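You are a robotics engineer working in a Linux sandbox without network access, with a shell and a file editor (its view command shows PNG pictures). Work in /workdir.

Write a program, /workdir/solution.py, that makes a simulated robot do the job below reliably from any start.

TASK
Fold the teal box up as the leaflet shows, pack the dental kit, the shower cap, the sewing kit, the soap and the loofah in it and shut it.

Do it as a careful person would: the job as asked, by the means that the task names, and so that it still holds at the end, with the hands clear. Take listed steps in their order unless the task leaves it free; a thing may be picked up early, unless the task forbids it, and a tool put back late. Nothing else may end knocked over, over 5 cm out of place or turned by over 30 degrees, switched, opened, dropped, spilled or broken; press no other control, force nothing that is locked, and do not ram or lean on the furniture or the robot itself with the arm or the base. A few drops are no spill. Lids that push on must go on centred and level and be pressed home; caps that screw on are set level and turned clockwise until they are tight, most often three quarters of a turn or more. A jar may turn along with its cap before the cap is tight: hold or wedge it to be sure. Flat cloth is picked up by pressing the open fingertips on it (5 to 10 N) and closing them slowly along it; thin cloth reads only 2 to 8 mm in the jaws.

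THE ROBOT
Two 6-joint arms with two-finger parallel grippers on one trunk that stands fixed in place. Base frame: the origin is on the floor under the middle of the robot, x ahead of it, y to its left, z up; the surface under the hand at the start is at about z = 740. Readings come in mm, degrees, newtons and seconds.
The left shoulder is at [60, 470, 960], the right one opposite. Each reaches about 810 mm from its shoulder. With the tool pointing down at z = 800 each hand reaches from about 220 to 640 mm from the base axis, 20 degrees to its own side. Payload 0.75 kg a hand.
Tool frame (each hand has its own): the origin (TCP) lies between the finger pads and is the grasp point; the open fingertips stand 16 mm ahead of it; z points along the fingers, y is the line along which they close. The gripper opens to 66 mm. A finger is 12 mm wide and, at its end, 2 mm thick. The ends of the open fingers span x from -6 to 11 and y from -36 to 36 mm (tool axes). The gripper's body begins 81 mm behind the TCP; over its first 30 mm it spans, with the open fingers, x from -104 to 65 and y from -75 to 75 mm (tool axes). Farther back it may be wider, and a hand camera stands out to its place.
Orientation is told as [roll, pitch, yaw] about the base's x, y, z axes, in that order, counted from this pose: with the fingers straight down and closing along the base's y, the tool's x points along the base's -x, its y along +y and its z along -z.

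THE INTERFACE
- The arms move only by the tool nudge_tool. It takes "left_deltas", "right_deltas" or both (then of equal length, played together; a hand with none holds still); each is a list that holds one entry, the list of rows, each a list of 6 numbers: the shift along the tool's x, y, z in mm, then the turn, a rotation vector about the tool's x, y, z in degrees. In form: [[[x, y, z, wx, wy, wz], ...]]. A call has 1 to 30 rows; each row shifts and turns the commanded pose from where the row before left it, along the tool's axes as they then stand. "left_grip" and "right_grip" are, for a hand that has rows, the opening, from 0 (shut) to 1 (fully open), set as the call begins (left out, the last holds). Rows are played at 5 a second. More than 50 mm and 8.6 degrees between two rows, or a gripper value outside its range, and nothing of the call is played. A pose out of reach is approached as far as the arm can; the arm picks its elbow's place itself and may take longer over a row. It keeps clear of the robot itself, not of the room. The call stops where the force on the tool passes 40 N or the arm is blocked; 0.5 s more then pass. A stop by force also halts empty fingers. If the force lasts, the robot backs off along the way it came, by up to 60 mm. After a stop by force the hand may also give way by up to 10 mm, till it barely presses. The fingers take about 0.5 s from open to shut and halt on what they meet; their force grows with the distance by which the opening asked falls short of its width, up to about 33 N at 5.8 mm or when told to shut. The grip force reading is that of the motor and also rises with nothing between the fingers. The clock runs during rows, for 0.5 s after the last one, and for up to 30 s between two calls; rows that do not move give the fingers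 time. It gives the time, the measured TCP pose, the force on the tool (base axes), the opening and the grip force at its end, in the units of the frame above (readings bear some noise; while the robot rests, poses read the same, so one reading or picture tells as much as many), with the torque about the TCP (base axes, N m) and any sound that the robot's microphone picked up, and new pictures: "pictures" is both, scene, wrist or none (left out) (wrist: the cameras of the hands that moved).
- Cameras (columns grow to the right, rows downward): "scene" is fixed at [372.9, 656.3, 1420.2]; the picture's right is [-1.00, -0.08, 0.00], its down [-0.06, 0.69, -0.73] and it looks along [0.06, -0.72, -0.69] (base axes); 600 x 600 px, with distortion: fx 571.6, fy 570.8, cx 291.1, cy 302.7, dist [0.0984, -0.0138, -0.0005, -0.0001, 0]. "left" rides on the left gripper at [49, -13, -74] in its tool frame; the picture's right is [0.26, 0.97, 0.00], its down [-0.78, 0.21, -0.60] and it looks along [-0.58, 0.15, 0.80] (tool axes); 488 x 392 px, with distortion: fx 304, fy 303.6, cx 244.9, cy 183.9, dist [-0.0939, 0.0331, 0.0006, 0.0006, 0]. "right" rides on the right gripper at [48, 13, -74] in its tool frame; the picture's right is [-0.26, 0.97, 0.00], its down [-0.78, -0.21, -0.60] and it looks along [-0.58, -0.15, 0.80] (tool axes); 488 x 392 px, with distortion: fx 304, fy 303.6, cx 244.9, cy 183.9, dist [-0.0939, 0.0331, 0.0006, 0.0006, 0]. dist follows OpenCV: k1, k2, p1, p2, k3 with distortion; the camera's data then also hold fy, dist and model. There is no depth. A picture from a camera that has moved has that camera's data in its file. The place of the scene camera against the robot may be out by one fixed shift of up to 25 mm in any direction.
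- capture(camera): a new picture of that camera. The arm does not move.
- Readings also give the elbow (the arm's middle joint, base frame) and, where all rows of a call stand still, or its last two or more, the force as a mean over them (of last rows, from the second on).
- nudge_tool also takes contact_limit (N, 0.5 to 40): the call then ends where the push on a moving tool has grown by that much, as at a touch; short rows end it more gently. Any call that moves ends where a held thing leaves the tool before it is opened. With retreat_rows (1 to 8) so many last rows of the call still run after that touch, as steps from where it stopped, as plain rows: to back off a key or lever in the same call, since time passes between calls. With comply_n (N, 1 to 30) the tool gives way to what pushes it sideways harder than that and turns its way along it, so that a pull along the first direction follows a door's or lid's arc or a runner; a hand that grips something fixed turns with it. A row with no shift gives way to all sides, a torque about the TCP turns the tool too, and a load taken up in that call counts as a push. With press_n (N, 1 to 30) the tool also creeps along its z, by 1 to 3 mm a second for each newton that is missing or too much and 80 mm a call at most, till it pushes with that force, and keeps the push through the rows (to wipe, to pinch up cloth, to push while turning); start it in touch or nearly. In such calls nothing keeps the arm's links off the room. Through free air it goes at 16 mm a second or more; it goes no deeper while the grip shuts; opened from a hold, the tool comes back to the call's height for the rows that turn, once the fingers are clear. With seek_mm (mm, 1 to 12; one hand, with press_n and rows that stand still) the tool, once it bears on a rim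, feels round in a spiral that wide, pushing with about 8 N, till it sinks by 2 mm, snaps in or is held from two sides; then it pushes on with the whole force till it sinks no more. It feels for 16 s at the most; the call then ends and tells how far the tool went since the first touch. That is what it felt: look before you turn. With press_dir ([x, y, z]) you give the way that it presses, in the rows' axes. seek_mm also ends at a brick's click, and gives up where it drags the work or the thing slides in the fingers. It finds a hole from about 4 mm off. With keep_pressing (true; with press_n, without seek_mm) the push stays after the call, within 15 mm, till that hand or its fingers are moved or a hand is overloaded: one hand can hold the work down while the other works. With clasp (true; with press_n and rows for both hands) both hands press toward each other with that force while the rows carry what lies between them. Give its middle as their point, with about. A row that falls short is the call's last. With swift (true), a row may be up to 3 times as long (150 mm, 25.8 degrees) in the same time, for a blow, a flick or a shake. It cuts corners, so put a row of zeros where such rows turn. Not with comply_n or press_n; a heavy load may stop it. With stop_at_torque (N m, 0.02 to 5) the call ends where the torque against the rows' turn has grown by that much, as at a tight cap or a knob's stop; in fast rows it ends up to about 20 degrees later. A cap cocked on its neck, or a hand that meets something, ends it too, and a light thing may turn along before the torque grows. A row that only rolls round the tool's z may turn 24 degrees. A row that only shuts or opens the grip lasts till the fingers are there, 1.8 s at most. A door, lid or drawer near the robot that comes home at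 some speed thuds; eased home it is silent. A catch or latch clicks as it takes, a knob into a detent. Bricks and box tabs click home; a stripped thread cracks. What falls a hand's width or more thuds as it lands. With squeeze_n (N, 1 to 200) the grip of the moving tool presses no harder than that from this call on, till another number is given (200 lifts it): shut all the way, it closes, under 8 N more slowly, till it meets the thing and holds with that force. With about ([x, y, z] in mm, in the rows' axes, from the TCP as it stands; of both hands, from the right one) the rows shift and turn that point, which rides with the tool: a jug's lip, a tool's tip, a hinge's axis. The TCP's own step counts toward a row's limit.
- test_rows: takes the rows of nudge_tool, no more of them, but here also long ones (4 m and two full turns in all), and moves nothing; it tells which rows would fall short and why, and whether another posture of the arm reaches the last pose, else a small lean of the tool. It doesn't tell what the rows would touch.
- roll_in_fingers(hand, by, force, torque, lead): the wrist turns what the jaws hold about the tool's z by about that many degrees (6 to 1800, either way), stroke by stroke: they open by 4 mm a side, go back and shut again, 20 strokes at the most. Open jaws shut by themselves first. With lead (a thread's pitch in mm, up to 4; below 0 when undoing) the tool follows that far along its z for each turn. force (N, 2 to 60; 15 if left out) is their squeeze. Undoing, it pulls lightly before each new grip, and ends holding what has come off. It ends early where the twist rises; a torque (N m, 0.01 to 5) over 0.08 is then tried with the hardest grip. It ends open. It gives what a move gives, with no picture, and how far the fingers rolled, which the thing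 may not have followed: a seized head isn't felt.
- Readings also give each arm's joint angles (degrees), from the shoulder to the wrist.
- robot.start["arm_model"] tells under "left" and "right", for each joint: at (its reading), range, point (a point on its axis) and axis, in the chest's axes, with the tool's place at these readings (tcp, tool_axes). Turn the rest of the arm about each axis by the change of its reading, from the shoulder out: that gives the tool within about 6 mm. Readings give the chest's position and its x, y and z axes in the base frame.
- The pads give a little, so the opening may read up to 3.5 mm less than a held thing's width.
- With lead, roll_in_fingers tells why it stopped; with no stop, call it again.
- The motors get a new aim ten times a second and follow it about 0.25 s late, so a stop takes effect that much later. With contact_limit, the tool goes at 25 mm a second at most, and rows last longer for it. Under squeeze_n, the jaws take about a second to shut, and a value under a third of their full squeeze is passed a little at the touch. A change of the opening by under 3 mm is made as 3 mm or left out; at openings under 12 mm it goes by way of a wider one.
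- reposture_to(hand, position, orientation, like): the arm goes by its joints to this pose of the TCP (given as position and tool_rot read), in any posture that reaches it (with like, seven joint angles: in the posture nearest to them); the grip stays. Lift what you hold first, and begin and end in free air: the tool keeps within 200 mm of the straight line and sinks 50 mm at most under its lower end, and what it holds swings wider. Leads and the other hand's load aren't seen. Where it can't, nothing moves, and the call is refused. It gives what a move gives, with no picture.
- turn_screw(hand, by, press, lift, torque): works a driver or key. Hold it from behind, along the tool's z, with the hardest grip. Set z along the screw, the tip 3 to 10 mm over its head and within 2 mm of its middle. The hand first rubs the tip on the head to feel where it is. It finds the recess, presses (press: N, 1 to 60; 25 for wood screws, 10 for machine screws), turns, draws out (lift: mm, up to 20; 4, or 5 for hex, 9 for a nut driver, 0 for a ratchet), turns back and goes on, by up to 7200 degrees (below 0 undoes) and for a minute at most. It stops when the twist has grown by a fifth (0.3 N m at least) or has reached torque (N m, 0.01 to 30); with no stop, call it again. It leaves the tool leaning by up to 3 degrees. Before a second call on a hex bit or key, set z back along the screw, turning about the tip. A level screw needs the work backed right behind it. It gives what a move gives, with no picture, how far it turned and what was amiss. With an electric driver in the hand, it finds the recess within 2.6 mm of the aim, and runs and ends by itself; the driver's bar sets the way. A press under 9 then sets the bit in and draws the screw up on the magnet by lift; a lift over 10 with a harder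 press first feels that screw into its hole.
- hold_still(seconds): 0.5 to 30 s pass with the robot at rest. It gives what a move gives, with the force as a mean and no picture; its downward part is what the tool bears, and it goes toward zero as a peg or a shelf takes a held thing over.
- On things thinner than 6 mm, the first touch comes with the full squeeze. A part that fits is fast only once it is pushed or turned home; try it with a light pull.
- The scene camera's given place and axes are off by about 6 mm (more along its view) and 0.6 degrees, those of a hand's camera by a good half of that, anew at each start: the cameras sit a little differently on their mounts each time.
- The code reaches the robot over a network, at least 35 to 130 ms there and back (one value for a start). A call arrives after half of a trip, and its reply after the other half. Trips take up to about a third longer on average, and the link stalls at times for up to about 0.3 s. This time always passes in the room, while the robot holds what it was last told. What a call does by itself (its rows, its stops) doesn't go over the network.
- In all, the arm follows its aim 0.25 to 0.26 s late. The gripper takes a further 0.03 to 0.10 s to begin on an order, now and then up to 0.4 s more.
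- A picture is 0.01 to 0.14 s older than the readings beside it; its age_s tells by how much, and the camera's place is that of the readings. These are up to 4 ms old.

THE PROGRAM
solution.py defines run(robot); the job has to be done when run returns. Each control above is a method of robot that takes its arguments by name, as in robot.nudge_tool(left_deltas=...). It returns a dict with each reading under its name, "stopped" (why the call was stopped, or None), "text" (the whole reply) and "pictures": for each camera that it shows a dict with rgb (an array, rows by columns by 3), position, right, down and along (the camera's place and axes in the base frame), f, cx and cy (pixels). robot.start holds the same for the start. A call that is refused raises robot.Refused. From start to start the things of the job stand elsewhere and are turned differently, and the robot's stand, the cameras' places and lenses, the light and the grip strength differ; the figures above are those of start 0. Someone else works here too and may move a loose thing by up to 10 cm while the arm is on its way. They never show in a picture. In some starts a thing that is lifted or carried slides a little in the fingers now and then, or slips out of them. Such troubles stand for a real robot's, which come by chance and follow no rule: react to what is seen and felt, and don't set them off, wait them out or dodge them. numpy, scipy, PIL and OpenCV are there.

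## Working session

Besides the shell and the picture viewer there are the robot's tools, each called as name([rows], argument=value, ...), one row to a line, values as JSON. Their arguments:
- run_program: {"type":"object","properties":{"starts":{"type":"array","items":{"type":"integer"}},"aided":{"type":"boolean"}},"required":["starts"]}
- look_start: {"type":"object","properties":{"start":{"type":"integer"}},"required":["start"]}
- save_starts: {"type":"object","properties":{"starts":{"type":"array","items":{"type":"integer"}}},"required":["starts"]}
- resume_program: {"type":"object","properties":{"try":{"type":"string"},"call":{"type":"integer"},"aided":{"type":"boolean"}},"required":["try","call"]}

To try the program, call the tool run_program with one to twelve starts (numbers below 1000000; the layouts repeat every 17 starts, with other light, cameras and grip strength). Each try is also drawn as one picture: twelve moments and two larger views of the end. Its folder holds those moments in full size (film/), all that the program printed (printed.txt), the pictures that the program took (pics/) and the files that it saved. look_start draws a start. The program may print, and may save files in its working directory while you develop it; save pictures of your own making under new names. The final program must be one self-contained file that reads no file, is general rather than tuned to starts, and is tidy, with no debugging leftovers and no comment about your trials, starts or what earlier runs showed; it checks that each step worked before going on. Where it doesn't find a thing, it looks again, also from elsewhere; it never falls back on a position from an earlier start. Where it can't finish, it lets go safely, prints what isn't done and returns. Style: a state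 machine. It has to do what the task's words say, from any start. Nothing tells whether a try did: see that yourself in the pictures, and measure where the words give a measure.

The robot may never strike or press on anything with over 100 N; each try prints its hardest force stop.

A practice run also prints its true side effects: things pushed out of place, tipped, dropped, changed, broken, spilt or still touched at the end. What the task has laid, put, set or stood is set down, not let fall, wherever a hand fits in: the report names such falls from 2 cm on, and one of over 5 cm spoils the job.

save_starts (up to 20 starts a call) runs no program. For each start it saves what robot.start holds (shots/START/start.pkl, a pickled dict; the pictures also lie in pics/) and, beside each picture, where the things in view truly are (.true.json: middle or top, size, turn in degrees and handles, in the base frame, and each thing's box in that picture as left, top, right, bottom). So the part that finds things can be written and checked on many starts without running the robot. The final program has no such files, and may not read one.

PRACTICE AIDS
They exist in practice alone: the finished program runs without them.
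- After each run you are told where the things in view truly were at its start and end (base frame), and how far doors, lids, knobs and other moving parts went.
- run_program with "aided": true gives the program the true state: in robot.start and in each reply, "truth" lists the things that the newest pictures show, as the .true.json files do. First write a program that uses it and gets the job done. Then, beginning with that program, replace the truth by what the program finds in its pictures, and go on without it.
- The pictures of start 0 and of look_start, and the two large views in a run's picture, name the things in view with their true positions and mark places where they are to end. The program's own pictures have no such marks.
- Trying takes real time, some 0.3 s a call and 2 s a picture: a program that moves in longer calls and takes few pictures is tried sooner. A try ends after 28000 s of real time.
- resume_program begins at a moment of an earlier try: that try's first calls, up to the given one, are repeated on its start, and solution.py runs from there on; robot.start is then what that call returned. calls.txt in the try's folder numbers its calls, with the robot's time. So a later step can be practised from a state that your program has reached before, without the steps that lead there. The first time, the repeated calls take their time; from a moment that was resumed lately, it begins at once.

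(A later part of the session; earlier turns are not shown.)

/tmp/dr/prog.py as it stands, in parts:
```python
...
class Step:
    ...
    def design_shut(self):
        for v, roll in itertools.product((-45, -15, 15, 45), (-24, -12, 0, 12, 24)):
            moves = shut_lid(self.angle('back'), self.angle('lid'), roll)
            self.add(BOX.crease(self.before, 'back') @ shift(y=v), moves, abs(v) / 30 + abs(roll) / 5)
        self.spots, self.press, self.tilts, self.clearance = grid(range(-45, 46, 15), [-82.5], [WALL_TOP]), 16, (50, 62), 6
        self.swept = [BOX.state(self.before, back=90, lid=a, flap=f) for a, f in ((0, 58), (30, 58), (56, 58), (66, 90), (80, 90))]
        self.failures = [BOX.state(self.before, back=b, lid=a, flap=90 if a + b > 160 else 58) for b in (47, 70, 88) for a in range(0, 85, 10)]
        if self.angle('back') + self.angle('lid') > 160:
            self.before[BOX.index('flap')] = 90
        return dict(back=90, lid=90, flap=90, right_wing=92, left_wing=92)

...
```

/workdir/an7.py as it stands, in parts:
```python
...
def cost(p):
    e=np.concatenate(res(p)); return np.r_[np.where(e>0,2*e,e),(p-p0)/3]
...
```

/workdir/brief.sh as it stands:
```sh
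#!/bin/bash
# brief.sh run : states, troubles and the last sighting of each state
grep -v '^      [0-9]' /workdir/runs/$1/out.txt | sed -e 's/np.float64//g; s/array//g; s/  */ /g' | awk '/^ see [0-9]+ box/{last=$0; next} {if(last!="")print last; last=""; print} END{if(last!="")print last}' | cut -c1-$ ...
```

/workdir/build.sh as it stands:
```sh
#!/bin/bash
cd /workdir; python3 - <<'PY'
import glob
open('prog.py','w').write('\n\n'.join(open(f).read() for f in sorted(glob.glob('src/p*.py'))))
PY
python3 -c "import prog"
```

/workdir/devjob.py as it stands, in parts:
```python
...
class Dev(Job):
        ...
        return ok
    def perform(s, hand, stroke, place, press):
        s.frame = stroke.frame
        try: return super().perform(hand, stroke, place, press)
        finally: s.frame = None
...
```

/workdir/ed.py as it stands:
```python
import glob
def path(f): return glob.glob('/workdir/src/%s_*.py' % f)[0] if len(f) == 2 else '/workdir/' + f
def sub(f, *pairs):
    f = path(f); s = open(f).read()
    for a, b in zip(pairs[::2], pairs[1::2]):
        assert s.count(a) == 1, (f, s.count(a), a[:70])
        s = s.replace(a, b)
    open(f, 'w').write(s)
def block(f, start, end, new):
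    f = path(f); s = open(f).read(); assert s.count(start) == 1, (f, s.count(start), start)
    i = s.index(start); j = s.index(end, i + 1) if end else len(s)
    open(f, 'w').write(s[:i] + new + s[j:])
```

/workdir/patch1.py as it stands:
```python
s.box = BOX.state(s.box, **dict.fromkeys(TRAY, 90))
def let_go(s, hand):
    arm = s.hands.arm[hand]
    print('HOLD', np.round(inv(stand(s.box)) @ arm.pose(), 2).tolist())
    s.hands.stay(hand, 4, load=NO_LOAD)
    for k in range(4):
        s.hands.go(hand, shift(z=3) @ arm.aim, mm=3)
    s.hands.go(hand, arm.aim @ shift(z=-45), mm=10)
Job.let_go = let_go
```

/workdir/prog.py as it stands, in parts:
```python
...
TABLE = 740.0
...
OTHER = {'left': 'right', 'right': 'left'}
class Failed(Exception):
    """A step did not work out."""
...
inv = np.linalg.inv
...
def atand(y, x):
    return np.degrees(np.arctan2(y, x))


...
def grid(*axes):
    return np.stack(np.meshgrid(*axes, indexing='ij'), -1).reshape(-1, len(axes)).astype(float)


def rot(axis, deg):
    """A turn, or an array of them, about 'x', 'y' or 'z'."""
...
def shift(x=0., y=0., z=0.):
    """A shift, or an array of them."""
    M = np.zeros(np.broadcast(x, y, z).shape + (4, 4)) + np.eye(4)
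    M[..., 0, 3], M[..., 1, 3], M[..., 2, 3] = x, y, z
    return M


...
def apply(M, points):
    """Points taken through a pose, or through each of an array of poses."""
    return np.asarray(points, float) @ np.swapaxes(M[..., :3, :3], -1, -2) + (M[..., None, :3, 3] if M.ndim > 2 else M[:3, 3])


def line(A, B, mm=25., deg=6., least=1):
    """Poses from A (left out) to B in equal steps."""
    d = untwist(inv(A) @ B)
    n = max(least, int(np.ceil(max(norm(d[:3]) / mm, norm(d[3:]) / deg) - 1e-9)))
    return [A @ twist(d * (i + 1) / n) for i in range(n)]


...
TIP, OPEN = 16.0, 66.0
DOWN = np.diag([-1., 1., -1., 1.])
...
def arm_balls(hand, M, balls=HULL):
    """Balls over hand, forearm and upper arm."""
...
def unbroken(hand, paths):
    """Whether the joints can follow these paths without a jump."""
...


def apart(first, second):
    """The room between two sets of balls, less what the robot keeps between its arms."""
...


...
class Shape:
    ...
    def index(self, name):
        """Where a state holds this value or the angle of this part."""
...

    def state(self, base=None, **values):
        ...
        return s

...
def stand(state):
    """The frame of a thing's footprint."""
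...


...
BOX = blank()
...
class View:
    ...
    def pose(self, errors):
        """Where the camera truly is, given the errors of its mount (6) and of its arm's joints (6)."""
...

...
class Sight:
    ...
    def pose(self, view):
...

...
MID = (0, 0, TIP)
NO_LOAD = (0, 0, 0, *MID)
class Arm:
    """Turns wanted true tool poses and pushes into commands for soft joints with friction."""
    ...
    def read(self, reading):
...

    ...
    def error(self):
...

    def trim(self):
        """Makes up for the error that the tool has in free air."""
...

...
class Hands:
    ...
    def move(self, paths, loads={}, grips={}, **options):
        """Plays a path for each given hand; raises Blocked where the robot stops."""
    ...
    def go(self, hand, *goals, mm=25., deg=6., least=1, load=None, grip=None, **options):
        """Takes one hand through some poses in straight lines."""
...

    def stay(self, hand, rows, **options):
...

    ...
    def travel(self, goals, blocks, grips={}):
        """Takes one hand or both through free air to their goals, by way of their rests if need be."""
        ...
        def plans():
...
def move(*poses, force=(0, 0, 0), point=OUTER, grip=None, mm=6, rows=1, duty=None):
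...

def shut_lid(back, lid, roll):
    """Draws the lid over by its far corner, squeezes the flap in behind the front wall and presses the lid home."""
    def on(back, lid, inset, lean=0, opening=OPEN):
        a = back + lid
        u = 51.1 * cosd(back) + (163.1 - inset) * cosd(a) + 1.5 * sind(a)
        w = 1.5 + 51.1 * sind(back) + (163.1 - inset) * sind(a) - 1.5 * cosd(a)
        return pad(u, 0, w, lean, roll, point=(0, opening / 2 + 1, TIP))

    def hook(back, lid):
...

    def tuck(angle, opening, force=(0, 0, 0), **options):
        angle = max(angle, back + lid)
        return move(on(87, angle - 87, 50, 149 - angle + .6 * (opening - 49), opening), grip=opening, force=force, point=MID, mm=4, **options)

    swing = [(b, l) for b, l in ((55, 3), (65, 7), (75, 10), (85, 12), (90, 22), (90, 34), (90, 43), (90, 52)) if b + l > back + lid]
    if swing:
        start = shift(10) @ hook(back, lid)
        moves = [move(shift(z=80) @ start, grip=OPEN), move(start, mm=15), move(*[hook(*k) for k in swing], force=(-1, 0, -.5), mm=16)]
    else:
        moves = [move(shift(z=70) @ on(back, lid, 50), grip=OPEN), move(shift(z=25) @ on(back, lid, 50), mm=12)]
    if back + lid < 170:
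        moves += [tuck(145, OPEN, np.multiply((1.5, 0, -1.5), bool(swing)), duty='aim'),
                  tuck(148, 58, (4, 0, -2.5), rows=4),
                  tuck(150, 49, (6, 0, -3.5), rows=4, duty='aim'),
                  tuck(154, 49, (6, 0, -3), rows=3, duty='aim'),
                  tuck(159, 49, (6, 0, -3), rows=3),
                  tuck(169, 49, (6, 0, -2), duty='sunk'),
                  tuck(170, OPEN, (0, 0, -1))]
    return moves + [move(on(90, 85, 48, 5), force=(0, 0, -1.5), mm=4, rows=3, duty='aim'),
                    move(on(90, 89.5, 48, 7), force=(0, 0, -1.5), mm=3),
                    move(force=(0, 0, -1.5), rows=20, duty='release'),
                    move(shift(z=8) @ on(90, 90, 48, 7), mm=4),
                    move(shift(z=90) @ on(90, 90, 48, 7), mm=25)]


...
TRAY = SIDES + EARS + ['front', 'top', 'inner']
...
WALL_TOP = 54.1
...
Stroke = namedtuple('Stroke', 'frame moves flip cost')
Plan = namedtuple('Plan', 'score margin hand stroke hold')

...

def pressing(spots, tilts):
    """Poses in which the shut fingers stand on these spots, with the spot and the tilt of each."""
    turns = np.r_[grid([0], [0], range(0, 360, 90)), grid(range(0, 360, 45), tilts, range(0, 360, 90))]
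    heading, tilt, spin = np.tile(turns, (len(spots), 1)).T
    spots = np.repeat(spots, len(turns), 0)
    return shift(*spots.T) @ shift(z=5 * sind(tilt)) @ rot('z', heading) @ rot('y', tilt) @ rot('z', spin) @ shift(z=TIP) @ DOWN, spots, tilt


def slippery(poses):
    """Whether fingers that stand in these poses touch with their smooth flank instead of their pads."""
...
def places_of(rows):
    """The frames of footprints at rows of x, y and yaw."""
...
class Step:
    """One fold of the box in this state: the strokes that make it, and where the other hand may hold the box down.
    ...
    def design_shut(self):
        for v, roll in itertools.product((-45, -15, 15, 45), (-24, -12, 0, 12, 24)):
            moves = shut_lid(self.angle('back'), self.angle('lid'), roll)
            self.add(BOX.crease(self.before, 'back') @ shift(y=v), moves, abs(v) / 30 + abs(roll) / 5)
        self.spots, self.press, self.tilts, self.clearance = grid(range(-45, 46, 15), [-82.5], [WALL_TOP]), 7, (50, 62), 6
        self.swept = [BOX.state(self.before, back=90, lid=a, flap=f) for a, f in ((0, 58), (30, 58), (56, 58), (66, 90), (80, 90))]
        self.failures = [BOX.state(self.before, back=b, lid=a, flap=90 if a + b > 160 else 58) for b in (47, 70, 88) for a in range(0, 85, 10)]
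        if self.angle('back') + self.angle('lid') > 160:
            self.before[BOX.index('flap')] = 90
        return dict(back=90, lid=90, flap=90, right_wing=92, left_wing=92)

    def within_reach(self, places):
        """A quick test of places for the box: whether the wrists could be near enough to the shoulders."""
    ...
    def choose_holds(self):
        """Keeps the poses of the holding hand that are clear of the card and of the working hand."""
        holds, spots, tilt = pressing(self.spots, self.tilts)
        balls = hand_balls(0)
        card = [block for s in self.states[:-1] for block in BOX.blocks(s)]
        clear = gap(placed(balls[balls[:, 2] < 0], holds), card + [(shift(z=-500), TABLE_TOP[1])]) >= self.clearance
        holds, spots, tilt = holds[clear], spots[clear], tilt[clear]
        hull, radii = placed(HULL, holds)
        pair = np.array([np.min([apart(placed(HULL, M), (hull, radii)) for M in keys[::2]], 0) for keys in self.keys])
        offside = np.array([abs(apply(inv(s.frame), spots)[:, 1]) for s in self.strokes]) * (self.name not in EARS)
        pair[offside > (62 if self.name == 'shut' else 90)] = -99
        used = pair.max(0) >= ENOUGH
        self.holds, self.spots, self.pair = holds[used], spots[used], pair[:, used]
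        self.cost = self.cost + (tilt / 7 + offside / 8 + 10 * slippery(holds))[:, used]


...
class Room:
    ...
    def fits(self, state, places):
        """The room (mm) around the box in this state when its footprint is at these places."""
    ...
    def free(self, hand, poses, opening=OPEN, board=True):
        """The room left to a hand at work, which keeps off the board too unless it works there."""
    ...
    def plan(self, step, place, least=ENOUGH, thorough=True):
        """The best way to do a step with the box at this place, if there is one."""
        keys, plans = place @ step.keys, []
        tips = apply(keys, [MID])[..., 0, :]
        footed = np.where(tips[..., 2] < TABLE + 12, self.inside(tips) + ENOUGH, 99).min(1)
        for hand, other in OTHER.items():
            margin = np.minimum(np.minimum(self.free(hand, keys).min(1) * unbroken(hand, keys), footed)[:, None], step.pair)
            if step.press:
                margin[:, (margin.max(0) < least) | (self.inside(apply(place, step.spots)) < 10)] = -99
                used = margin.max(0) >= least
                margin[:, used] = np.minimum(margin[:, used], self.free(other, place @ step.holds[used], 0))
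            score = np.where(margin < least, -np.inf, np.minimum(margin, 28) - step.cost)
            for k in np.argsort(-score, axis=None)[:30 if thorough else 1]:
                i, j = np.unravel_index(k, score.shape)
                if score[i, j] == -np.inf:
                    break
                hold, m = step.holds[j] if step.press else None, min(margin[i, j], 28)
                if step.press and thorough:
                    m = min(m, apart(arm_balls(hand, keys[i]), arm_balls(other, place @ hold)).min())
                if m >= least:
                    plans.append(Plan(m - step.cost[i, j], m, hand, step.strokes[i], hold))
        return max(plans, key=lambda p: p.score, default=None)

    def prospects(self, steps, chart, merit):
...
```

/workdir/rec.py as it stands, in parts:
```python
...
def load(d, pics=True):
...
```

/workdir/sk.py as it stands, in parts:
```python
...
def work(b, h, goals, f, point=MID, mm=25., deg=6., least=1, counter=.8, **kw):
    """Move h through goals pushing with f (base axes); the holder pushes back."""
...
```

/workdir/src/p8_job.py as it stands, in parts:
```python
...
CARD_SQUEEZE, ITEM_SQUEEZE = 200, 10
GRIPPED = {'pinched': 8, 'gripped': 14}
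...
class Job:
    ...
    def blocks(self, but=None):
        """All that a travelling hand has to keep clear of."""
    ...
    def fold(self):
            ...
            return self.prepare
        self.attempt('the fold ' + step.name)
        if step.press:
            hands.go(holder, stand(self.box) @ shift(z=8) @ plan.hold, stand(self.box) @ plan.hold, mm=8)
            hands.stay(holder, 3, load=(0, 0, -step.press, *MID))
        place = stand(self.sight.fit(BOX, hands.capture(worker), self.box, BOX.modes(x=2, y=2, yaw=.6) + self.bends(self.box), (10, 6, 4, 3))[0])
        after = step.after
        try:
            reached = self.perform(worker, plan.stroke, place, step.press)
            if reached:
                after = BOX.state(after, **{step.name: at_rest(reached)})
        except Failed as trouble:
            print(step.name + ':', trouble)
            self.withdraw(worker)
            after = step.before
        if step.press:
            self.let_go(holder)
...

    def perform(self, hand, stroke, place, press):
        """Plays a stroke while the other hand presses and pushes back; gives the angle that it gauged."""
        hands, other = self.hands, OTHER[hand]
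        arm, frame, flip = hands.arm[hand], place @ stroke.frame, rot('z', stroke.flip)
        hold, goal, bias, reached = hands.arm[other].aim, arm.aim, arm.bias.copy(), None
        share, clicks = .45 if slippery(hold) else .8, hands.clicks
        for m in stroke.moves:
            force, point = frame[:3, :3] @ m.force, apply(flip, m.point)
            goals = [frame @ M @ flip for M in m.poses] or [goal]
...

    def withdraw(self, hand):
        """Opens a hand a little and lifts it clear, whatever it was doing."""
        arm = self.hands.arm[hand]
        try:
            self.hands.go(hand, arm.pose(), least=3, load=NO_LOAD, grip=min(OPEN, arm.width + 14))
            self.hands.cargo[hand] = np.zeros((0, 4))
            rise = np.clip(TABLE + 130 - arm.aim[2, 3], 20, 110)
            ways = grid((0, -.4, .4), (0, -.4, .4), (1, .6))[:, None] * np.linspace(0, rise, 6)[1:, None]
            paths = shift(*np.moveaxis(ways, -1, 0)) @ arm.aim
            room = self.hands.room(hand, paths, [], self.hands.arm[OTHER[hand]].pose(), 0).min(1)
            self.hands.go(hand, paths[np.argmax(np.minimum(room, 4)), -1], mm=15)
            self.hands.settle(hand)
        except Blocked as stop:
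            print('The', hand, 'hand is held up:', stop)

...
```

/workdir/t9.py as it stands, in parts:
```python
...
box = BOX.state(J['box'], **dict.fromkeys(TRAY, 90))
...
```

```bash
cd /workdir && cp -r src /tmp/src_A && python3 - <<'EOF'
from ed import *
sub('p5', "move(*[hook(*k) for k in swing], force=(-1, 0, -.5), mm=16)]", "move(*[hook(*k) for k in swing], force=(-1, 0, -.5), mm=16)]",
 """        moves += [tuck(145, OPEN, np.multiply((1.5, 0, -1.5), bool(swing)), duty='aim'),""",
 """        moves += [move(duty='brace'),
                  tuck(145, OPEN, np.multiply((1.5, 0, -1.5), bool(swing)), duty='aim'),""",
 "tuck(170, OPEN, (0, 0, -1))]", "tuck(170, OPEN, (0, 0, -1))]",
 "def shut_lid(back, lid, roll):", '''def backstops():
    """Poses in which the shut fingers stand just behind an upright wall, and their costs."""
    lean, roll, spin = grid((25, 45), range(-50, 51, 25), range(0, 360, 45)).T
    M = rot('x', roll) @ rot('y', lean) @ rot('z', spin) @ shift(z=TIP) @ DOWN
    return shift(3.5 + abs(M[:, 0, :2]) @ [6, 2], 0, 38) @ M, abs(roll) / 12


def shut_lid(back, lid, roll):''')
sub('p6', "'score margin hand stroke hold')", "'score margin hand stroke hold stop')",
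 "7, (50, 62), 6", "6, (35, 50, 62), 6",
 "((0, 58), (30, 58), (56, 58), (66, 90), (80, 90))", "((0, 58), (30, 58), (56, 58))",
 "for a, f in ((0, 58), (30, 58), (56, 58))]", "for a in (0, 30, 56)]", "back=90, lid=a, flap=f)", "back=90, lid=a, flap=58)",
 """                if m >= least:
                    plans.append(Plan(m - step.cost[i, j], m, hand, step.strokes[i], hold))
        return max(plans, key=lambda p: p.score, default=None)
""", '''                if m >= least and step.name == 'shut' and i not in stops:
                    stops[i] = self.backstop(other, place @ step.strokes[i].frame, keys[i, -7::2])
                room, stop = stops.get(i, (m, None))
                if min(m, room) >= least:
                    plans.append(Plan(min(m, room) - step.cost[i, j], min(m, room), hand, step.strokes[i], hold, stop))
        return max(plans, key=lambda p: p.score, default=None)

    def backstop(self, hand, crease, work):
        """The room and the pose (in the frame of its crease) for a hand behind the back wall while the other works."""
        stops, costs = backstops()
        beside = apart(arm_balls(hand, crease @ stops), arm_balls(OTHER[hand], work[:, None])).min(0)
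        margins = np.minimum(np.minimum(self.free(hand, crease @ stops, 0), beside), 28)
        k = np.argmax(margins - costs)
        return margins[k], stops[k]
''',
 "            score = np.where(margin < least, -np.inf, np.minimum(margin, 28) - step.cost)\n", "            score, stops = np.where(margin < least, -np.inf, np.minimum(margin, 28) - step.cost), {}\n")
block('p8', "    def perform(", "    def withdraw(", '''    def perform(self, plan, place, press):
        """Plays a stroke while the other hand presses and pushes back; gives the angle that it gauged."""
        hands, hand, other, stroke = self.hands, plan.hand, OTHER[plan.hand], plan.stroke
        arm, helper, frame, flip = hands.arm[hand], hands.arm[other], place @ stroke.frame, rot('z', stroke.flip)
        hold, goal, bias, reached = helper.aim, arm.aim, arm.bias.copy(), None
        share, clicks = press and (.45 if slippery(hold) else .8), hands.clicks
        for m in stroke.moves:
            force, point = frame[:3, :3] @ m.force, apply(flip, m.point)
            goals = [frame @ M @ flip for M in m.poses] or [goal]
            goal = goals[-1]
            for _ in range(3):
                press = press and max(press - max(helper.force - 29, 0), 4)
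                path = [arm.aim]
                for M in goals:
                    path += line(path[-1], M, m.mm, 8 if m.mm > 20 else 4, m.rows)
                paths, loads = {hand: path[1:]}, {hand: (*force, *point)}
                if share:
                    paths[other], loads[other] = [hold] * len(paths[hand]), (*-share * force[:2], -press, *MID)
                try:
                    hands.move(paths, loads, {hand: m.grip}, squeeze_n=CARD_SQUEEZE if m.grip == 0 else None)
                    if m.duty != 'click' or hands.clicks > clicks:
                        break
                except Blocked as stop:
                    if 'left the tool' in str(stop) or other + ' hand' in str(stop):
                        goals, press = [goal], press and press - 4 * ('force' in str(stop))
                    elif m.force[2] < -8:
                        break
                    else:
                        raise
            u, _, w = apply(inv(frame) @ arm.pose(), point)
            off = (apply(arm.pose(), point) - apply(goal, point)) @ frame[:3, :3]
            if m.duty == 'feel':
                if abs(off[2]) > 6:
                    raise Failed('the table is not where it should be')
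                frame = frame @ shift(z=off[2])
            elif m.duty == 'aim':
                arm.trim()
                bias = arm.bias.copy()
            elif m.duty == 'edge' and off[0] < -4:
                raise Failed('the finger has missed the edge')
            elif m.duty == 'stay low':
                arm.bias[2] -= max(0, off[2] - .5)
            elif m.duty == 'rise':
                arm.bias = bias
            elif m.duty in GRIPPED and not .8 < arm.width < GRIPPED[m.duty]:
                raise Failed('the card is not between the jaws')
            elif m.duty == 'gauge':
                reached = atand(w - 1.5, u) % 360 + 2
            elif m.duty == 'brace':
                self.brace(other, frame, plan.stop)
                hold, share, press = helper.aim, 1, 0
            elif m.duty == 'squeeze':
                if off[0] > 11:
                    raise Failed('the box has slipped from between the hands')
                arm.trim()
                helper.trim()
            elif m.duty == 'sunk' and off[2] > 8:
                raise Failed('the flap stands on the wall')
            elif m.duty == 'release':
                self.back_off(other)
                share = 0
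        return reached

    def brace(self, hand, crease, stop):
        """Takes the hand that holds the front wall round to a stop behind the back wall."""
        self.back_off(hand)
        self.box = BOX.state(self.box, back=90, lid=max(52, self.box[BOX.index('lid')]))
        self.hands.travel({hand: crease @ shift(25, 0, 20) @ stop}, self.blocks())
        self.hands.go(hand, crease @ shift(10) @ stop, mm=8)
        self.hands.arm[hand].trim()
        self.hands.go(hand, crease @ stop, mm=4)

    def back_off(self, hand):
        """Draws a hand back from a wall."""
        self.hands.stay(hand, 2, load=NO_LOAD)
        raised = shift(z=8) @ self.hands.arm[hand].aim
        self.hands.go(hand, raised, raised @ shift(z=-30), mm=10)

    def let_go(self, hand):
        """Lifts a hand that presses on something."""
        arm = self.hands.arm[hand]
        if apply(arm.aim, MID)[2] < TABLE + WALL_TOP + 8:
            self.hands.stay(hand, 2, load=NO_LOAD)
            self.hands.go(hand, shift(z=8) @ arm.aim, shift(z=65) @ arm.aim, mm=20)

''')
sub('p8', "self.perform(worker, plan.stroke, place, step.press)", "self.perform(plan, place, step.press)")
sub('p5', "tuck(150, 49, (6, 0, -3.5), rows=4, duty='aim')", "tuck(150, 49, (6, 0, -3.5), rows=4, duty='squeeze')", "tuck(154, 49, (6, 0, -3), rows=3, duty='aim')", "tuck(154, 49, (6, 0, -3), rows=3, duty='squeeze')")
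s = open('devjob.py').read()
s = s.replace("def perform(s, hand, stroke, place, press):\n        s.frame = stroke.frame\n        try: return super().perform(hand, stroke, place, press)", "def perform(s, plan, place, press):\n        s.frame = plan.stroke.frame\n        try: return super().perform(plan, place, press)")
open('devjob.py', 'w').write(s)
EOF
./build.sh; grep -n "def withdraw" src/p8_job.py; cat t9.py; cat dream.txt; head -1 patch1.py > p.tmp; mv p.tmp patch1.py
```

```text
477:    def withdraw(self, hand):
import pickle, devjob, time
from prog import *
J = pickle.load(open('/workdir/runs/067_start4/job600.pkl','rb')); t=time.time()
box = BOX.state(J['box'], **dict.fromkeys(TRAY, 90))
for b in (box, BOX.state(box, back=50, lid=45), BOX.state(box, back=86, lid=79), BOX.state(box, back=88, lid=85)):
    s = Step('shut', b); print(len(s.holds), time.time()-t); p = J['room'].suits(s, stand(J['box'])); print(p and (p.score, p.margin, p.hand, p.hold[:3,0], p.hold[:3,2], apply(p.hold, MID), p.stroke.frame[:3,3], p.stroke.cost))
11 r:L28 l> ->[388 182 89  0] l:R28 rfe:L28 lfe:L21 l> ->[420 166 131  0] rbe:L26 lbe:L16 f:L19 i:L27 t:L28 l> ->[340 278 167  0] b:L28 lw:L28 f:R28 l> ->[340 310 197 36] rw:R28 l> ->[340 86 317  0] sh:r24 se:r0 so:l36 lo:r12 l> ->[340 70 227  0] l> ->[340 70 233  0] l> ->[340 86 233  0] l> ->[340 86 239  0] l> ->[372 102 227  0] l> ->[372 86 227  0] TROUBLE(moving the box for shut keeps failing) | FAIL sim 720 calls 396 pics 173 cpu 172 low 16
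10 r:L20 l> ->[413 246 144  0] l:L24 rfe:L28 lfe:L28 rbe:L28 lbe:L25 l> ->[381 150 144  0] f:L28 i:L28 t:L28 l> ->[349 86 24  0] b:R28 l> ->[525  6 54 36] rw:L28 lw:R28 f:L28 l> ->[317 134 -6  0] se:r48 so:r24 sh:l48 lo:r36~ lo:r24 l> ->[349 150 -18  0] l> ->[349 134 -18  0] l> ->[349 134 -12  0] l> ->[365 150 -24  0] l> ->[365 150 -18  0] l> ->[333 150 -12  0] TROUBLE(moving the box for shut keeps failing) | FAIL sim 793 calls 415 pics 180 cpu 189 low 17
12 drag:l0 ->[312 242 80  0] r:L24 ->[312 242 80  0] board[ 51 -109] push:l30 left0 l> ->[376 226 170  0] l:L28 rfe:L28 lfe:L28 rbe:L21 lbe:L28 f:L21 i:L21 t:L28 b:L28 f:R28 l> ->[568 210 110 36] rw:L28 lw:R28 l> ->[360 194  8  0] board[-51 108] push:r42 left0 sh:l48 so:l48 de:l24 se:l12 lo:l24 s:L25 | DONE sim 738 calls 405 pics 158 cpu 149 low 13
13 r:L28 ->[307 138 56  0] TROUBLE(no room can be made) | FAIL sim 45 calls 30 pics 9 cpu 23 low 34
16 r:L28 l> ->[352 190 80  0] l:R28 l> ->[384 190 86  0] rfe:L18 lfe:L18 l> ->[480 174 104  0] rbe:L28 lbe:L16 l> ->[368 158 146  0] f:L28 i:L28 t:L28 l> ->[368 190 146  0] b:L28 lw:R28 l> ->[528 254 122 36] rw:L28 f:R27 l> ->[336 78 -40  0] sh:r36 se:r24 so:r12 lo:r0 l> ->[384 126 -52  0] l> ->[384 142 -52  0] de:l49~ de:l0 s:L25 | DONE sim 823 calls 434 pics 184 cpu 161 low 3
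7 r:L27 l> ->[379 178 173  0] l:L28 rfe:L28 lfe:L28 rbe:L28 lbe:L28 f:L28 i:L28 t:L28 b:L28 lw:R26 f:R25 l> ->[379 258 197 36] rw:R28 l> ->[331 -14 335  0] de:r0 sh:r0 se:r0 so:r0 lo:r0 s:L25 | DONE sim 691 calls 371 pics 147 cpu 97 low 17
0 drag:l0 ->[330 131 -4  0] r:L28 l> ->[378 227 176  0] l:L27 rfe:L26 lfe:L28 rbe:L28 lbe:L28 l> ->[346 147 176  0] f:L28 i:L28 t:L28 b:L28 lw:R28 l> ->[410 291 182 36] rw:R28 f:R28 l> ->[330  3 350  0] de:r24 sh:r0 se:r0 so:r0 lo:r0 s:L25 | DONE sim 736 calls 391 pics 155 cpu 135 low 19
```

```bash
cd /workdir && sed -i 's/p.stroke.cost))/p.stroke.cost, p.stop[:3,2]))/' t9.py && python3 t9.py
```

```text
40 0.5227518081665039
None
44 1.0987093448638916
None
34 1.6878981590270996
None
56 2.2764077186584473
None
```

resume_program(try="067_start4", call=600, aided=true)

```text
start 4: the program ran to its end; ended at 1041 s after 4 calls; force stops 0; side effects: none; picture: runs/074_start4/film.png
truly, at the start (base frame, mm): teal box middle [421.0, 94.0, 741.0], turned 26.0 degrees; dental kit middle [503.0, -210.0, 758.0], turned -2.0 degrees; teal box inside top [420.0, 96.0, 743.0], turned 26.0 degrees; shower cap middle [453.0, -291.0, 758.0], turned -2.0 degrees; sewing kit middle [549.0, -293.0, 756.0], turned -2.0 degrees; soap middle [451.0, -379.0, 757.0], turned -2.0 degrees; loofah middle [547.0, -381.0, 759.0], turned -2.0 degrees; sundries board middle [501.0, -302.0, 744.0], turned -2.0 degrees; teal box left side middle [307.0, 37.0, 741.0], turned to 0.0 degrees (shut 90.0, open 0.0); teal box left front ear middle [357.0, -63.0, 741.0], turned to -0.0 degrees (shut 90.0, open 0.0); teal box front wall middle [471.0, -6.0, 741.0], turned to -0.0 degrees (shut 90.0, open 0.0); teal box wall top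 middle [484.0, -32.0, 741.0], turned to -0.0 degrees (shut 90.0, open 0.0); teal box left back ear middle [257.0, 138.0, 741.0], turned to 0.0 degrees (shut 90.0, open 0.0); teal box inner wall middle [496.0, -58.0, 741.0], turned to -0.0 degrees (shut 90.0, open 0.0); teal box back wall middle [371.0, 195.0, 741.0], turned to -0.0 degrees (shut 90.0, open 0.0); teal box right side middle [535.0, 151.0, 741.0], turned to 0.0 degrees (shut 90.0, open 0.0)
truly, at the end (base frame, mm): teal box middle [335.0, -6.0, 741.0], turned -43.0 degrees; dental kit middle [374.0, 40.0, 753.0], turned 136.0 degrees; teal box inside top [337.0, -5.0, 743.0], turned -43.0 degrees; shower cap middle [277.0, -5.0, 753.0], turned -43.0 degrees; sewing kit middle [323.0, 33.0, 751.0], turned -44.0 degrees; soap middle [376.0, -20.0, 752.0], turned 137.0 degrees; loofah middle [337.0, -55.0, 754.0], turned 137.0 degrees; teal box right lid wing middle [535.0, 67.0, 831.0], turned to 97.1 degrees (shut 90.0, open 0.0); teal box lid middle [472.0, 138.0, 813.0], turned to -0.9 degrees (shut 90.0, open 0.0); teal box lid flap middle [519.0, 187.0, 878.0], turned to 58.4 degrees (shut 90.0, open 0.0); teal box right back ear middle [445.0, 4.0, 766.0], turned to 90.1 degrees (shut 90.0, open 0.0); teal box back wall middle [410.0, 72.0, 756.0], turned to 33.2 degrees (shut 90.0, open 0.0); teal box left lid wing middle [395.0, 199.0, 832.0], turned to 87.3 degrees (shut 90.0, open 0.0); teal box right side middle [409.0, -76.0, 767.0], turned to 91.0 degrees (shut 90.0, open 0.0); teal box left back ear middle [340.0, 105.0, 767.0], turned to 87.4 degrees (shut 90.0, open 0.0); teal box wall top middle [278.0, -67.0, 792.0], turned to 91.8 degrees (shut 90.0, open 0.0)
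truly, parts that move: teal box left side turns from 90 (shut) to 0 (open) degrees: 0 at the start, 0 to 0 on the way, 0 at the end; teal box left front ear turns from 90 (shut) to 0 (open) degrees: -0 at the start, -0 to -0 on the way, -0 at the end; teal box front wall turns from 90 (shut) to 0 (open) degrees: -0 at the start, -0 to -0 on the way, -0 at the end; teal box wall top turns from 90 (shut) to 0 (open) degrees: -0 at the start, -0 to 91.8 on the way, 91.8 at the end; teal box left back ear turns from 90 (shut) to 0 (open) degrees: 0 at the start, 0 to 87.4 on the way, 87.4 at the end; teal box inner wall turns from 90 (shut) to 0 (open) degrees: -0 at the start, -0 to -0 on the way, -0 at the end; teal box back wall turns from 90 (shut) to 0 (open) degrees: -0 at the start, -0 to 33.2 on the way, 33.2 at the end; teal box right side turns from 90 (shut) to 0 (open) degrees: 0 at the start, 0 to 91 on the way, 91 at the end
```

```bash
cd /workdir && python3 sh.py 074_start4 606 640 -h; ./brief.sh 074_start4
```

```text
== 600 t1006 real1 move_box
Trouble: no place for the fold shut
Not done: shut
== end 604 t1041 real50 ['back', 'dental kit', 'flap', 'front', 'inner', 'left', 'left_back_ear', 'left_front_ear', 'left_wing', 'loofah', 'right', 'right_back_ear', 'right_front_ear', 'right_wing', '
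```

```bash
cd /workdir && cat > t10.py <<'EOF'
import pickle, devjob, time
from prog import *
J = pickle.load(open('/workdir/runs/067_start4/job600.pkl','rb')); t=time.time(); room = J['room']
box = BOX.state(J['box'], **dict.fromkeys(TRAY, 90))
s = Step('shut', box); print(len(s.holds))
rows = grid(range(270, 560, 40), range(-160, 330, 40), range(0, 360, 20)); P = places_of(rows)
ok = np.min([room.fits(st, P) for st in s.states], 0) >= 12
ok &= s.within_reach(P); print(ok.sum())
for r, p in zip(rows[ok], P[ok]):
    out = []
    for hand, other in OTHER.items():
        keys = p @ s.keys
        w = room.free(hand, keys).min(1) * unbroken(hand, keys)
        idx = np.flatnonzero(w >= 12)
        if not len(idx): continue
        h = np.minimum(s.pair[idx], room.free(other, p @ s.holds, 0)).max(1)
        b = np.array([room.backstop(other, p @ s.strokes[i].frame, keys[i, -7::2])[0] for i in idx])
        if max(h.max(), b.max()) >= 12: out.append('%s h%.0f b%.0f both%.0f' % (hand[0], h.max(), b.max(), np.minimum(h, b).max()))
    if out: print(r.astype(int), *out)
EOF
python3 t10.py > t10.txt; wc -l t10.txt; head -2 t10.txt; awk 'NR>2' t10.txt | shuf -n 40 --random-source=prog.py | sort | paste - - | cut -c1-150; grep -c -E 'both(1[2-9]|2[0-9])' t10.txt
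```

```text
153 t10.txt
40
226
[310   0 340] l h28 b-104 both-104	[310  40 200] r h28 b-68 both-68
[310 200   0] l h22 b-251 both-251	[310 240 340] l h26 b-330 both-330
[310 280   0] l h22 b-330 both-330	[350   0 240] r h21 b-69 both-69
[350  80   0] l h28 b-135 both-135	[350  80 300] l h21 b-118 both-118
[350  80 320] l h28 b-185 both-185	[350 -40 220] r h28 b-154 both-154
[350 -40 300] l h28 b-49 both-49	[350 120 300] l h21 b-145 both-145
[350 160 320] l h28 b-248 both-248	[350 200 320] l h20 b-280 both-280
[350 200 340] l h28 b-306 both-306	[350 240   0] l h28 b-294 both-294
[350 240 320] l h20 b-310 both-310	[390   0 340] l h23 b-132 both-132
[390  40 300] l h28 b-129 both-129	[390  80   0] l h19 b-141 both-141
[390  80 220] r h28 b-89 both-89	[390 -40 300] l h28 b-84 both-84
[390 200 300] l h20 b-229 both-229	[390 240 320] l h28 b-335 both-335
[390 280 280] l h17 b-236 both-236	[430   0 200] r h28 b-148 both-148
[430   0 340] l h23 b-148 both-148	[430  40 220] r h28 b-144 both-144
[430  40 340] l h26 b-184 both-184	[430  80   0] l h13 b-150 both-150
[430 120 320] l h28 b-267 both-267	[430 120 340] l h28 b-258 both-258
[430 160 300] l h28 b-237 both-237	[430 160 320] l h28 b-297 both-297
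[430 160 340] l h22 b-296 both-296	[430 200  20] l h16 b-181 both-181
[430 200 340] l h27 b-333 both-333	[470   0 320] l h21 b-201 both-201
[470  40 340] l h26 b-199 both-199	[510  80 340] l h13 b-251 both-251
0
```

```bash
cd /workdir && cat > t11.py <<'EOF'
import rec, sys, pickle, devjob
from prog import *
J = pickle.load(open('/workdir/runs/067_start4/job600.pkl','rb'))
for run in sys.argv[1:]:
    out = []
    for l in rec.load(run, False):
        r = l[3]
        if 606 <= l[0] <= 625 and 'left_position' in r:
            a = Arm('right', r); a.offsets = J['sight'].errors['right'][6:]
            T = {t['name']: t for t in r.get('truth') or []}; b = T.get('teal box')
            M = inv(stand(J['box'])) @ a.pose()
            if l[0] in (606, 607, 610, 611, 612, 613, 614, 617, 621, 622): out.append('%d %s F%.0f' % (l[0], apply(M, MID)[1:].round(1), r['right_wrist_force'][2]))
            if l[0] == 607: print(run, M[:3, 0].round(2), M[:3, 2].round(2))
    print(' | '.join(out))
EOF
python3 t11.py 068_start4 069_start4 072_start4 073_start4; grep -A8 'fold tabs' runs/067_start4/out.txt | cut -c1-100 | tail -6;  grep -A12 'fold tabs' runs/067_start4/out.txt | cut -c1-100 | tail -4
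```

```text
068_start4 [-0.3  0.3  0.9] [-0.6  0.6 -0.5]
606 [-84.4  58.7] F4 | 607 [-84.1  56. ] F21 | 610 [-84.  56.] F21 | 611 [-82.4  55.9] F20 | 612 [-81.7  55.6] F18 | 613 [-81.7  55.6] F21 | 614 [-82.2  55.5] F22 | 617 [-83.4  55.5] F23 | 621 [-83.   56.5] F3 | 622 [-83.   56.5] F2
069_start4 [ 0.7  0.7 -0. ] [-0.6  0.6 -0.5]
607 [-84.7  58.3] F4 | 610 [-85.3  54.2] F23 | 611 [-85.3  54.2] F22 | 612 [-84.9  54.2] F24 | 613 [-84.3  54.2] F21 | 614 [-85.   54.2] F32 | 617 [-85.2  54.2] F18 | 621 [-85.1  54.3] F25 | 622 [-84.8  55.3] F2
072_start4 [-0.7 -0.7  0. ] [-0.6  0.6 -0.5]
606 [-84.6  57.7] F4 | 607 [-84.5  54.7] F17 | 610 [-84.5  54.7] F19 | 611 [-84.6  54.7] F20 | 612 [-83.8  54.8] F18 | 613 [-84.   54.8] F20 | 614 [-84.3  54.7] F18 | 617 [-84.3  54.7] F20 | 621 [-84.   54.8] F20 | 622 [-83.4  55.8] F1
073_start4 [-0.7 -0.7  0. ] [-0.6  0.6 -0.5]
606 [-84.2  57.7] F4 | 607 [-85.   55.6] F9 | 610 [-84.8  55.6] F10 | 611 [-84.2  55.5] F9 | 612 [-83.9  55.3] F6 | 613 [-83.9  55.3] F9 | 614 [-89.4  48.6] F2 | 617 [-89.5  48.3] F3 | 621 [-87.6  47.7] F0 | 622 [-86.8  50.7] F-4
      323 L[-4 1 82] e[0 1 -3] F[-2 -9 -2] g0 357,76,742/150/0 fr=90 to=81 in=98 R=90 rfe=90 rbe=90 
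      324 L[-4 2 65] e[0 2 0] F[-1 -1 3] g0 357,76,742/150/0 fr=90 to=81 in=98 R=90 rfe=90 rbe=90 L=
      325 L[-4 2 56] e[0 2 1] F[0 -1 3] g0 357,76,742/150/0 fr=90 to=81 in=98 R=90 rfe=90 rbe=90 L=9
      326 L[-4 2 54] e[0 2 -1] F[0 -2 18] g0 357,76,742/150/0 fr=90 to=90 in=89 R=90 rfe=90 rbe=90 L
      327 L[-4 2 54] e[0 2 -1] F[0 -4 27] g0 357,76,742/150/0 fr=90 to=91 in=88 R=90 rfe=90 rbe=90 L
      328 L[-5 2 63] e[-1 2 -2] F[-1 0 -4] g0 356,76,742/150/0 fr=89 to=91 in=88 R=90 rfe=90 rbe=90 
      329 L[-5 3 108] e[-1 3 -2] F[-1 0 -4] g0 356,76,742/150/0 fr=89 to=91 in=88 R=90 rfe=90 rbe=90
      330 L[25 -208 190] e[0 -1 -2] F[-4 1 -3] g66 R[-69 137 217] e[3 1 -1] F[5 9 -1] g66 356,76,742
   see 333 box [350.8  78.2 150.6   0. ] err [-5.2  2.2] 0.6 tilt 0 moved 2 fr=88/89 to=96/91 in=92/
== 333 t522 real763 move_box
```

```bash
cd /workdir && python3 sh.py 068_start4 612 626 -h | cut -c1-130; grep -n '==' runs/068_start4/out.txt | cut -c1-80
```

```text
612 L[-133 2 114] e[-2 1 -3] F[-5 -11 -1] g66 R[-169 -89 56] e[2 -1 -3] F[3 -2 18] g0 335,-6/-43/0 ba=90 li=62.2 fl=58.4 rw=97.0 l
613 L[-129 1 104] e[3 1 1] F[1 11 1] g59 R[-169 -89 56] e[1 -1 -3] F[4 0 21] g0 335,-6/-43/0 ba=85 li=72.4 fl=77.8 rw=96.8 lw=87.8
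614 L[-124 0 97] e[5 0 0] F[-1 10 2] g50 R[-169 -88 56] e[1 0 -3] F[6 0 22] g0 347,-6/-49/0 ba=85 li=75.1 fl=92.2 rw=96.5 lw=87.9
615 L[-127 -1 88] e[4 0 0] F[2 14 3] g49 R[-171 -87 55] e[0 1 -3] F[3 -1 24] g0 348,-6/-49/0 ba=87 li=78.2 fl=89.7 rw=96.1 lw=87.9
616 L[-131 -4 82] e[3 -3 3] F[3 12 4] g49 R[-171 -87 56] e[0 1 -3] F[4 -1 22] g0 348,-6/-50/0 ba=87 li=79.0 fl=88.4 rw=96.0 lw=87.
617 L[-133 -7 79] e[3 -4 12] F[3 14 10] g50 R[-171 -87 56] e[0 1 -3] F[4 -2 23] g0 348,-6/-50/0 ba=87 li=79.0 fl=88.5 rw=96.0 lw=8
618 L[-134 -10 79] e[11 -8 10] F[3 -2 8] g66 R[-170 -87 55] e[0 1 -3] F[-1 0 21] g0 348,-6/-50/0 ba=92 li=74.8 fl=95.4 rw=96.0 lw=
619 L[-133 -13 86] e[0 0 0] F[-1 -3 1] g66 R[-171 -89 56] e[0 0 0] F[-3 -2 4] g0 349,-9/-49/0 ba=88 li=78.5 fl=90.6 rw=96.0 lw=87.
620 L[11 -47 86] e[-1 0 0] F[0 0 -5] g66 349,-9/-49/0 ba=86 li=79.4 fl=89.4 rw=96.0 lw=87.9
621 L[13 -48 125] e[0 -2 10] F[6 -2 -3] g66 349,-9/-49/0 ba=86 li=79.4 fl=89.4 rw=96.0 lw=87.9
623 R[89 -84 57] e[-1 0 0] F[2 0 -6] g0 349,-9/-49/0 ba=86 li=79.4 fl=89.4 rw=96.0 lw=87.9
624 R[116 -109 148] e[-1 3 5] F[1 -2 -4] g0 349,-9/-49/0 ba=86 li=79.4 fl=89.4 rw=96.0 lw=87.9
625 L[-196 -57 201] e[2 2 -1] F[7 -7 0] g66 R[51 -112 247] e[-3 -2 1] F[0 -8 -3] g66 349,-9/-49/0 ba=86 li=79.4 fl=89.4 rw=96.0 lw
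1:== 600 t1006 real0 fold shut left margin 28
25:== 629 t1047 real56 move_box
32:== end 633 t1064 real73 ['back', 'dental kit', 'flap', 'front', 'inner', 'lef
```

```bash
cd /workdir && cp /tmp/src_A/* src/ && python3 - <<'EOF'
from ed import *
sub('p6', "7, (50, 62), 6", "16, (50, 62), 6",
 "        holds, spots, tilt = holds[clear], spots[clear], tilt[clear]\n",
 "        clear &= (spots[:, 2] < WALL_TOP) | (abs(holds[:, 2, 0]) > .5)  # fingertips that lie flat catch in the wall's seams\n        holds, spots, tilt = holds[clear], spots[clear], tilt[clear]\n")
sub('p5', "tuck(150, 49, (6, 0, -3.5), rows=4, duty='aim')", "tuck(150, 49, (6, 0, -3.5), rows=4, duty='squeeze')", "tuck(154, 49, (6, 0, -3), rows=3, duty='aim')", "tuck(154, 49, (6, 0, -3), rows=3, duty='squeeze')")
sub('p8', """            elif m.duty == 'sunk' and off[2] > 8:
                raise Failed('the flap stands on the wall')
""", """            elif m.duty in ('squeeze', 'sunk') and (off[0] > 12 or hands.arm[other].error()[2] < -8):
                raise Failed('the box has slipped from under the fingers')
            elif m.duty == 'squeeze':
                arm.trim()
            elif m.duty == 'sunk' and off[2] > 8:
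                raise Failed('the flap stands on the wall')
""")
s = open('devjob.py').read()
s = s.replace("def perform(s, plan, place, press):\n        s.frame = plan.stroke.frame\n        try: return super().perform(plan, place, press)", "def perform(s, hand, stroke, place, press):\n        s.frame = stroke.frame\n        try: return super().perform(hand, stroke, place, press)")
open('devjob.py', 'w').write(s)
EOF
./build.sh; sed -i 's/, p.stop\[:3,2\]//' t9.py; python3 t9.py
cat > t10.py <<'EOF'
import pickle, devjob, time
from prog import *
J = pickle.load(open('/workdir/runs/067_start4/job600.pkl','rb')); t=time.time(); room = J['room']
box = BOX.state(J['box'], **dict.fromkeys(TRAY, 90))
s = Step('shut', box); print(len(s.holds))
rows = grid(range(270, 560, 40), range(-160, 330, 40), range(0, 360, 20)); P = places_of(rows)
ok = np.min([room.fits(st, P) for st in s.states], 0) >= 12
ok &= s.within_reach(P); print(ok.sum())
plans = [(r, room.plan(s, p, 16)) for r, p in zip(rows[ok], P[ok])]; plans = [(r, p) for r, p in plans if p]
print(len(plans), sum(slippery(p.hold) for r, p in plans))
print(' '.join('%d,%d/%d%s%s' % (*r, p.hand[0], '~' * int(slippery(p.hold))) for r, p in plans[::3]))
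EOF
python3 t10.py
```

```text
8 0.2448101043701172
(np.float64(-1.8682294026329025), np.float64(17.388913454509957), 'left', array([-0.3,  0.3,  0.9]), array([-0.6,  0.6, -0.5]), array([ 45. , -82.5,  58.5]), array([-15. ,  86.5,   0. ]), 2.9)
8 0.5164613723754883
(np.float64(-1.8682294026329025), np.float64(17.388913454509957), 'left', array([-0.3,  0.3,  0.9]), array([-0.6,  0.6, -0.5]), array([ 45. , -82.5,  58.5]), array([-15. ,  86.5,   0. ]), 2.9)
8 0.7699167728424072
(np.float64(-1.8682294026329025), np.float64(17.388913454509957), 'left', array([-0.3,  0.3,  0.9]), array([-0.6,  0.6, -0.5]), array([ 45. , -82.5,  58.5]), array([-15. ,  86.5,   0. ]), 2.9)
8 1.0186388492584229
(np.float64(2.930295990365831), np.float64(24.587438847508693), 'left', array([-0.3,  0.3,  0.9]), array([-0.6,  0.6, -0.5]), array([ 45. , -82.5,  58.5]), array([-15. ,  86.5,   0. ]), 5.3)
8
211
95 21
310,0/200r 310,40/340l 310,120/340l 310,240/340l 350,-40/320l 350,0/240r 350,0/340l~ 350,40/240r 350,80/0l 350,80/320l 350,120/340l 350,200/320l 350,280/320l 390,0/240r 390,0/340l~ 390,40/240r 390,40/340l~ 390,80/300l 390,120/300l 390,160/300l 390,200/300l 390,240/300l 430,0/300l 430,40/220r 430,40/340l~ 430,80/340l~ 430,120/340l 430,200/40l 430,240/40l 470,0/320l~ 470,80/320l~ 470,160/320l
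```

```bash
cd /workdir && python3 - <<'EOF'
from ed import *
sub('p6', "def pressing(spots, tilts):", "def pressing(spots, tilts, headings=range(0, 360, 45)):",
 "grid(range(0, 360, 45), tilts, range(0, 360, 90))]", "grid(headings, tilts, range(0, 360, 90))]",
 "pressing(self.spots, self.tilts)", "pressing(self.spots, self.tilts, range(0, 360, 45 if len(self.spots) > 7 else 15))")
EOF
./build.sh; python3 t9.py | head -2; time python3 t10.py | head -3
```

```text
8 0.6879262924194336
(np.float64(-1.8682294026329025), np.float64(17.388913454509957), 'left', array([-0.3,  0.3,  0.9]), array([-0.6,  0.6, -0.5]), array([ 45. , -82.5,  58.5]), array([-15. ,  86.5,   0. ]), 2.9)
8
211
95 21
real	0m3.461s
user	0m3.231s
sys	0m0.174s
```

resume_program(try="067_start4", call=600, aided=true)

```text
start 4: the program ran to its end; ended at 1057 s after 29 calls; force stops 0; side effects: none; picture: runs/075_start4/film.png
truly, at the start (base frame, mm): teal box middle [421.0, 94.0, 741.0], turned 26.0 degrees; dental kit middle [503.0, -210.0, 758.0], turned -2.0 degrees; teal box inside top [420.0, 96.0, 743.0], turned 26.0 degrees; shower cap middle [453.0, -291.0, 758.0], turned -2.0 degrees; sewing kit middle [549.0, -293.0, 756.0], turned -2.0 degrees; soap middle [451.0, -379.0, 757.0], turned -2.0 degrees; loofah middle [547.0, -381.0, 759.0], turned -2.0 degrees; sundries board middle [501.0, -302.0, 744.0], turned -2.0 degrees; teal box left side middle [307.0, 37.0, 741.0], turned to 0.0 degrees (shut 90.0, open 0.0); teal box left front ear middle [357.0, -63.0, 741.0], turned to -0.0 degrees (shut 90.0, open 0.0); teal box front wall middle [471.0, -6.0, 741.0], turned to -0.0 degrees (shut 90.0, open 0.0); teal box wall top middle [484.0, -32.0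, 741.0], turned to -0.0 degrees (shut 90.0, open 0.0); teal box left back ear middle [257.0, 138.0, 741.0], turned to 0.0 degrees (shut 90.0, open 0.0); teal box inner wall middle [496.0, -58.0, 741.0], turned to -0.0 degrees (shut 90.0, open 0.0); teal box back wall middle [371.0, 195.0, 741.0], turned to -0.0 degrees (shut 90.0, open 0.0); teal box right side middle [535.0, 151.0, 741.0], turned to 0.0 degrees (shut 90.0, open 0.0)
truly, at the end (base frame, mm): teal box middle [335.0, -7.0, 742.0], turned -43.0 degrees; sundries board middle [501.0, -302.0, 744.0], turned -2.0 degrees
truly, parts that move: teal box left side turns from 90 (shut) to 0 (open) degrees: 0 at the start, 0 to 89.8 on the way, 89.8 at the end; teal box left front ear turns from 90 (shut) to 0 (open) degrees: -0 at the start, -0 to -0 on the way, -0 at the end; teal box front wall turns from 90 (shut) to 0 (open) degrees: -0 at the start, -0 to 89.5 on the way, 89.5 at the end; teal box wall top turns from 90 (shut) to 0 (open) degrees: -0 at the start, -0 to 94.9 on the way, 94.9 at the end; teal box left back ear turns from 90 (shut) to 0 (open) degrees: 0 at the start, 0 to 89.5 on the way, 89.5 at the end; teal box inner wall turns from 90 (shut) to 0 (open) degrees: -0 at the start, -0 to 87.4 on the way, 84.3 at the end; teal box back wall turns from 90 (shut) to 0 (open) degrees: -0 at the start, -0 to 87.5 on the way, 87.5 at the end; teal box right side turns from 90 (shut) to 0 (open) degrees: 0 at the start, 0 to 91 on the way, 91 at the end
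```

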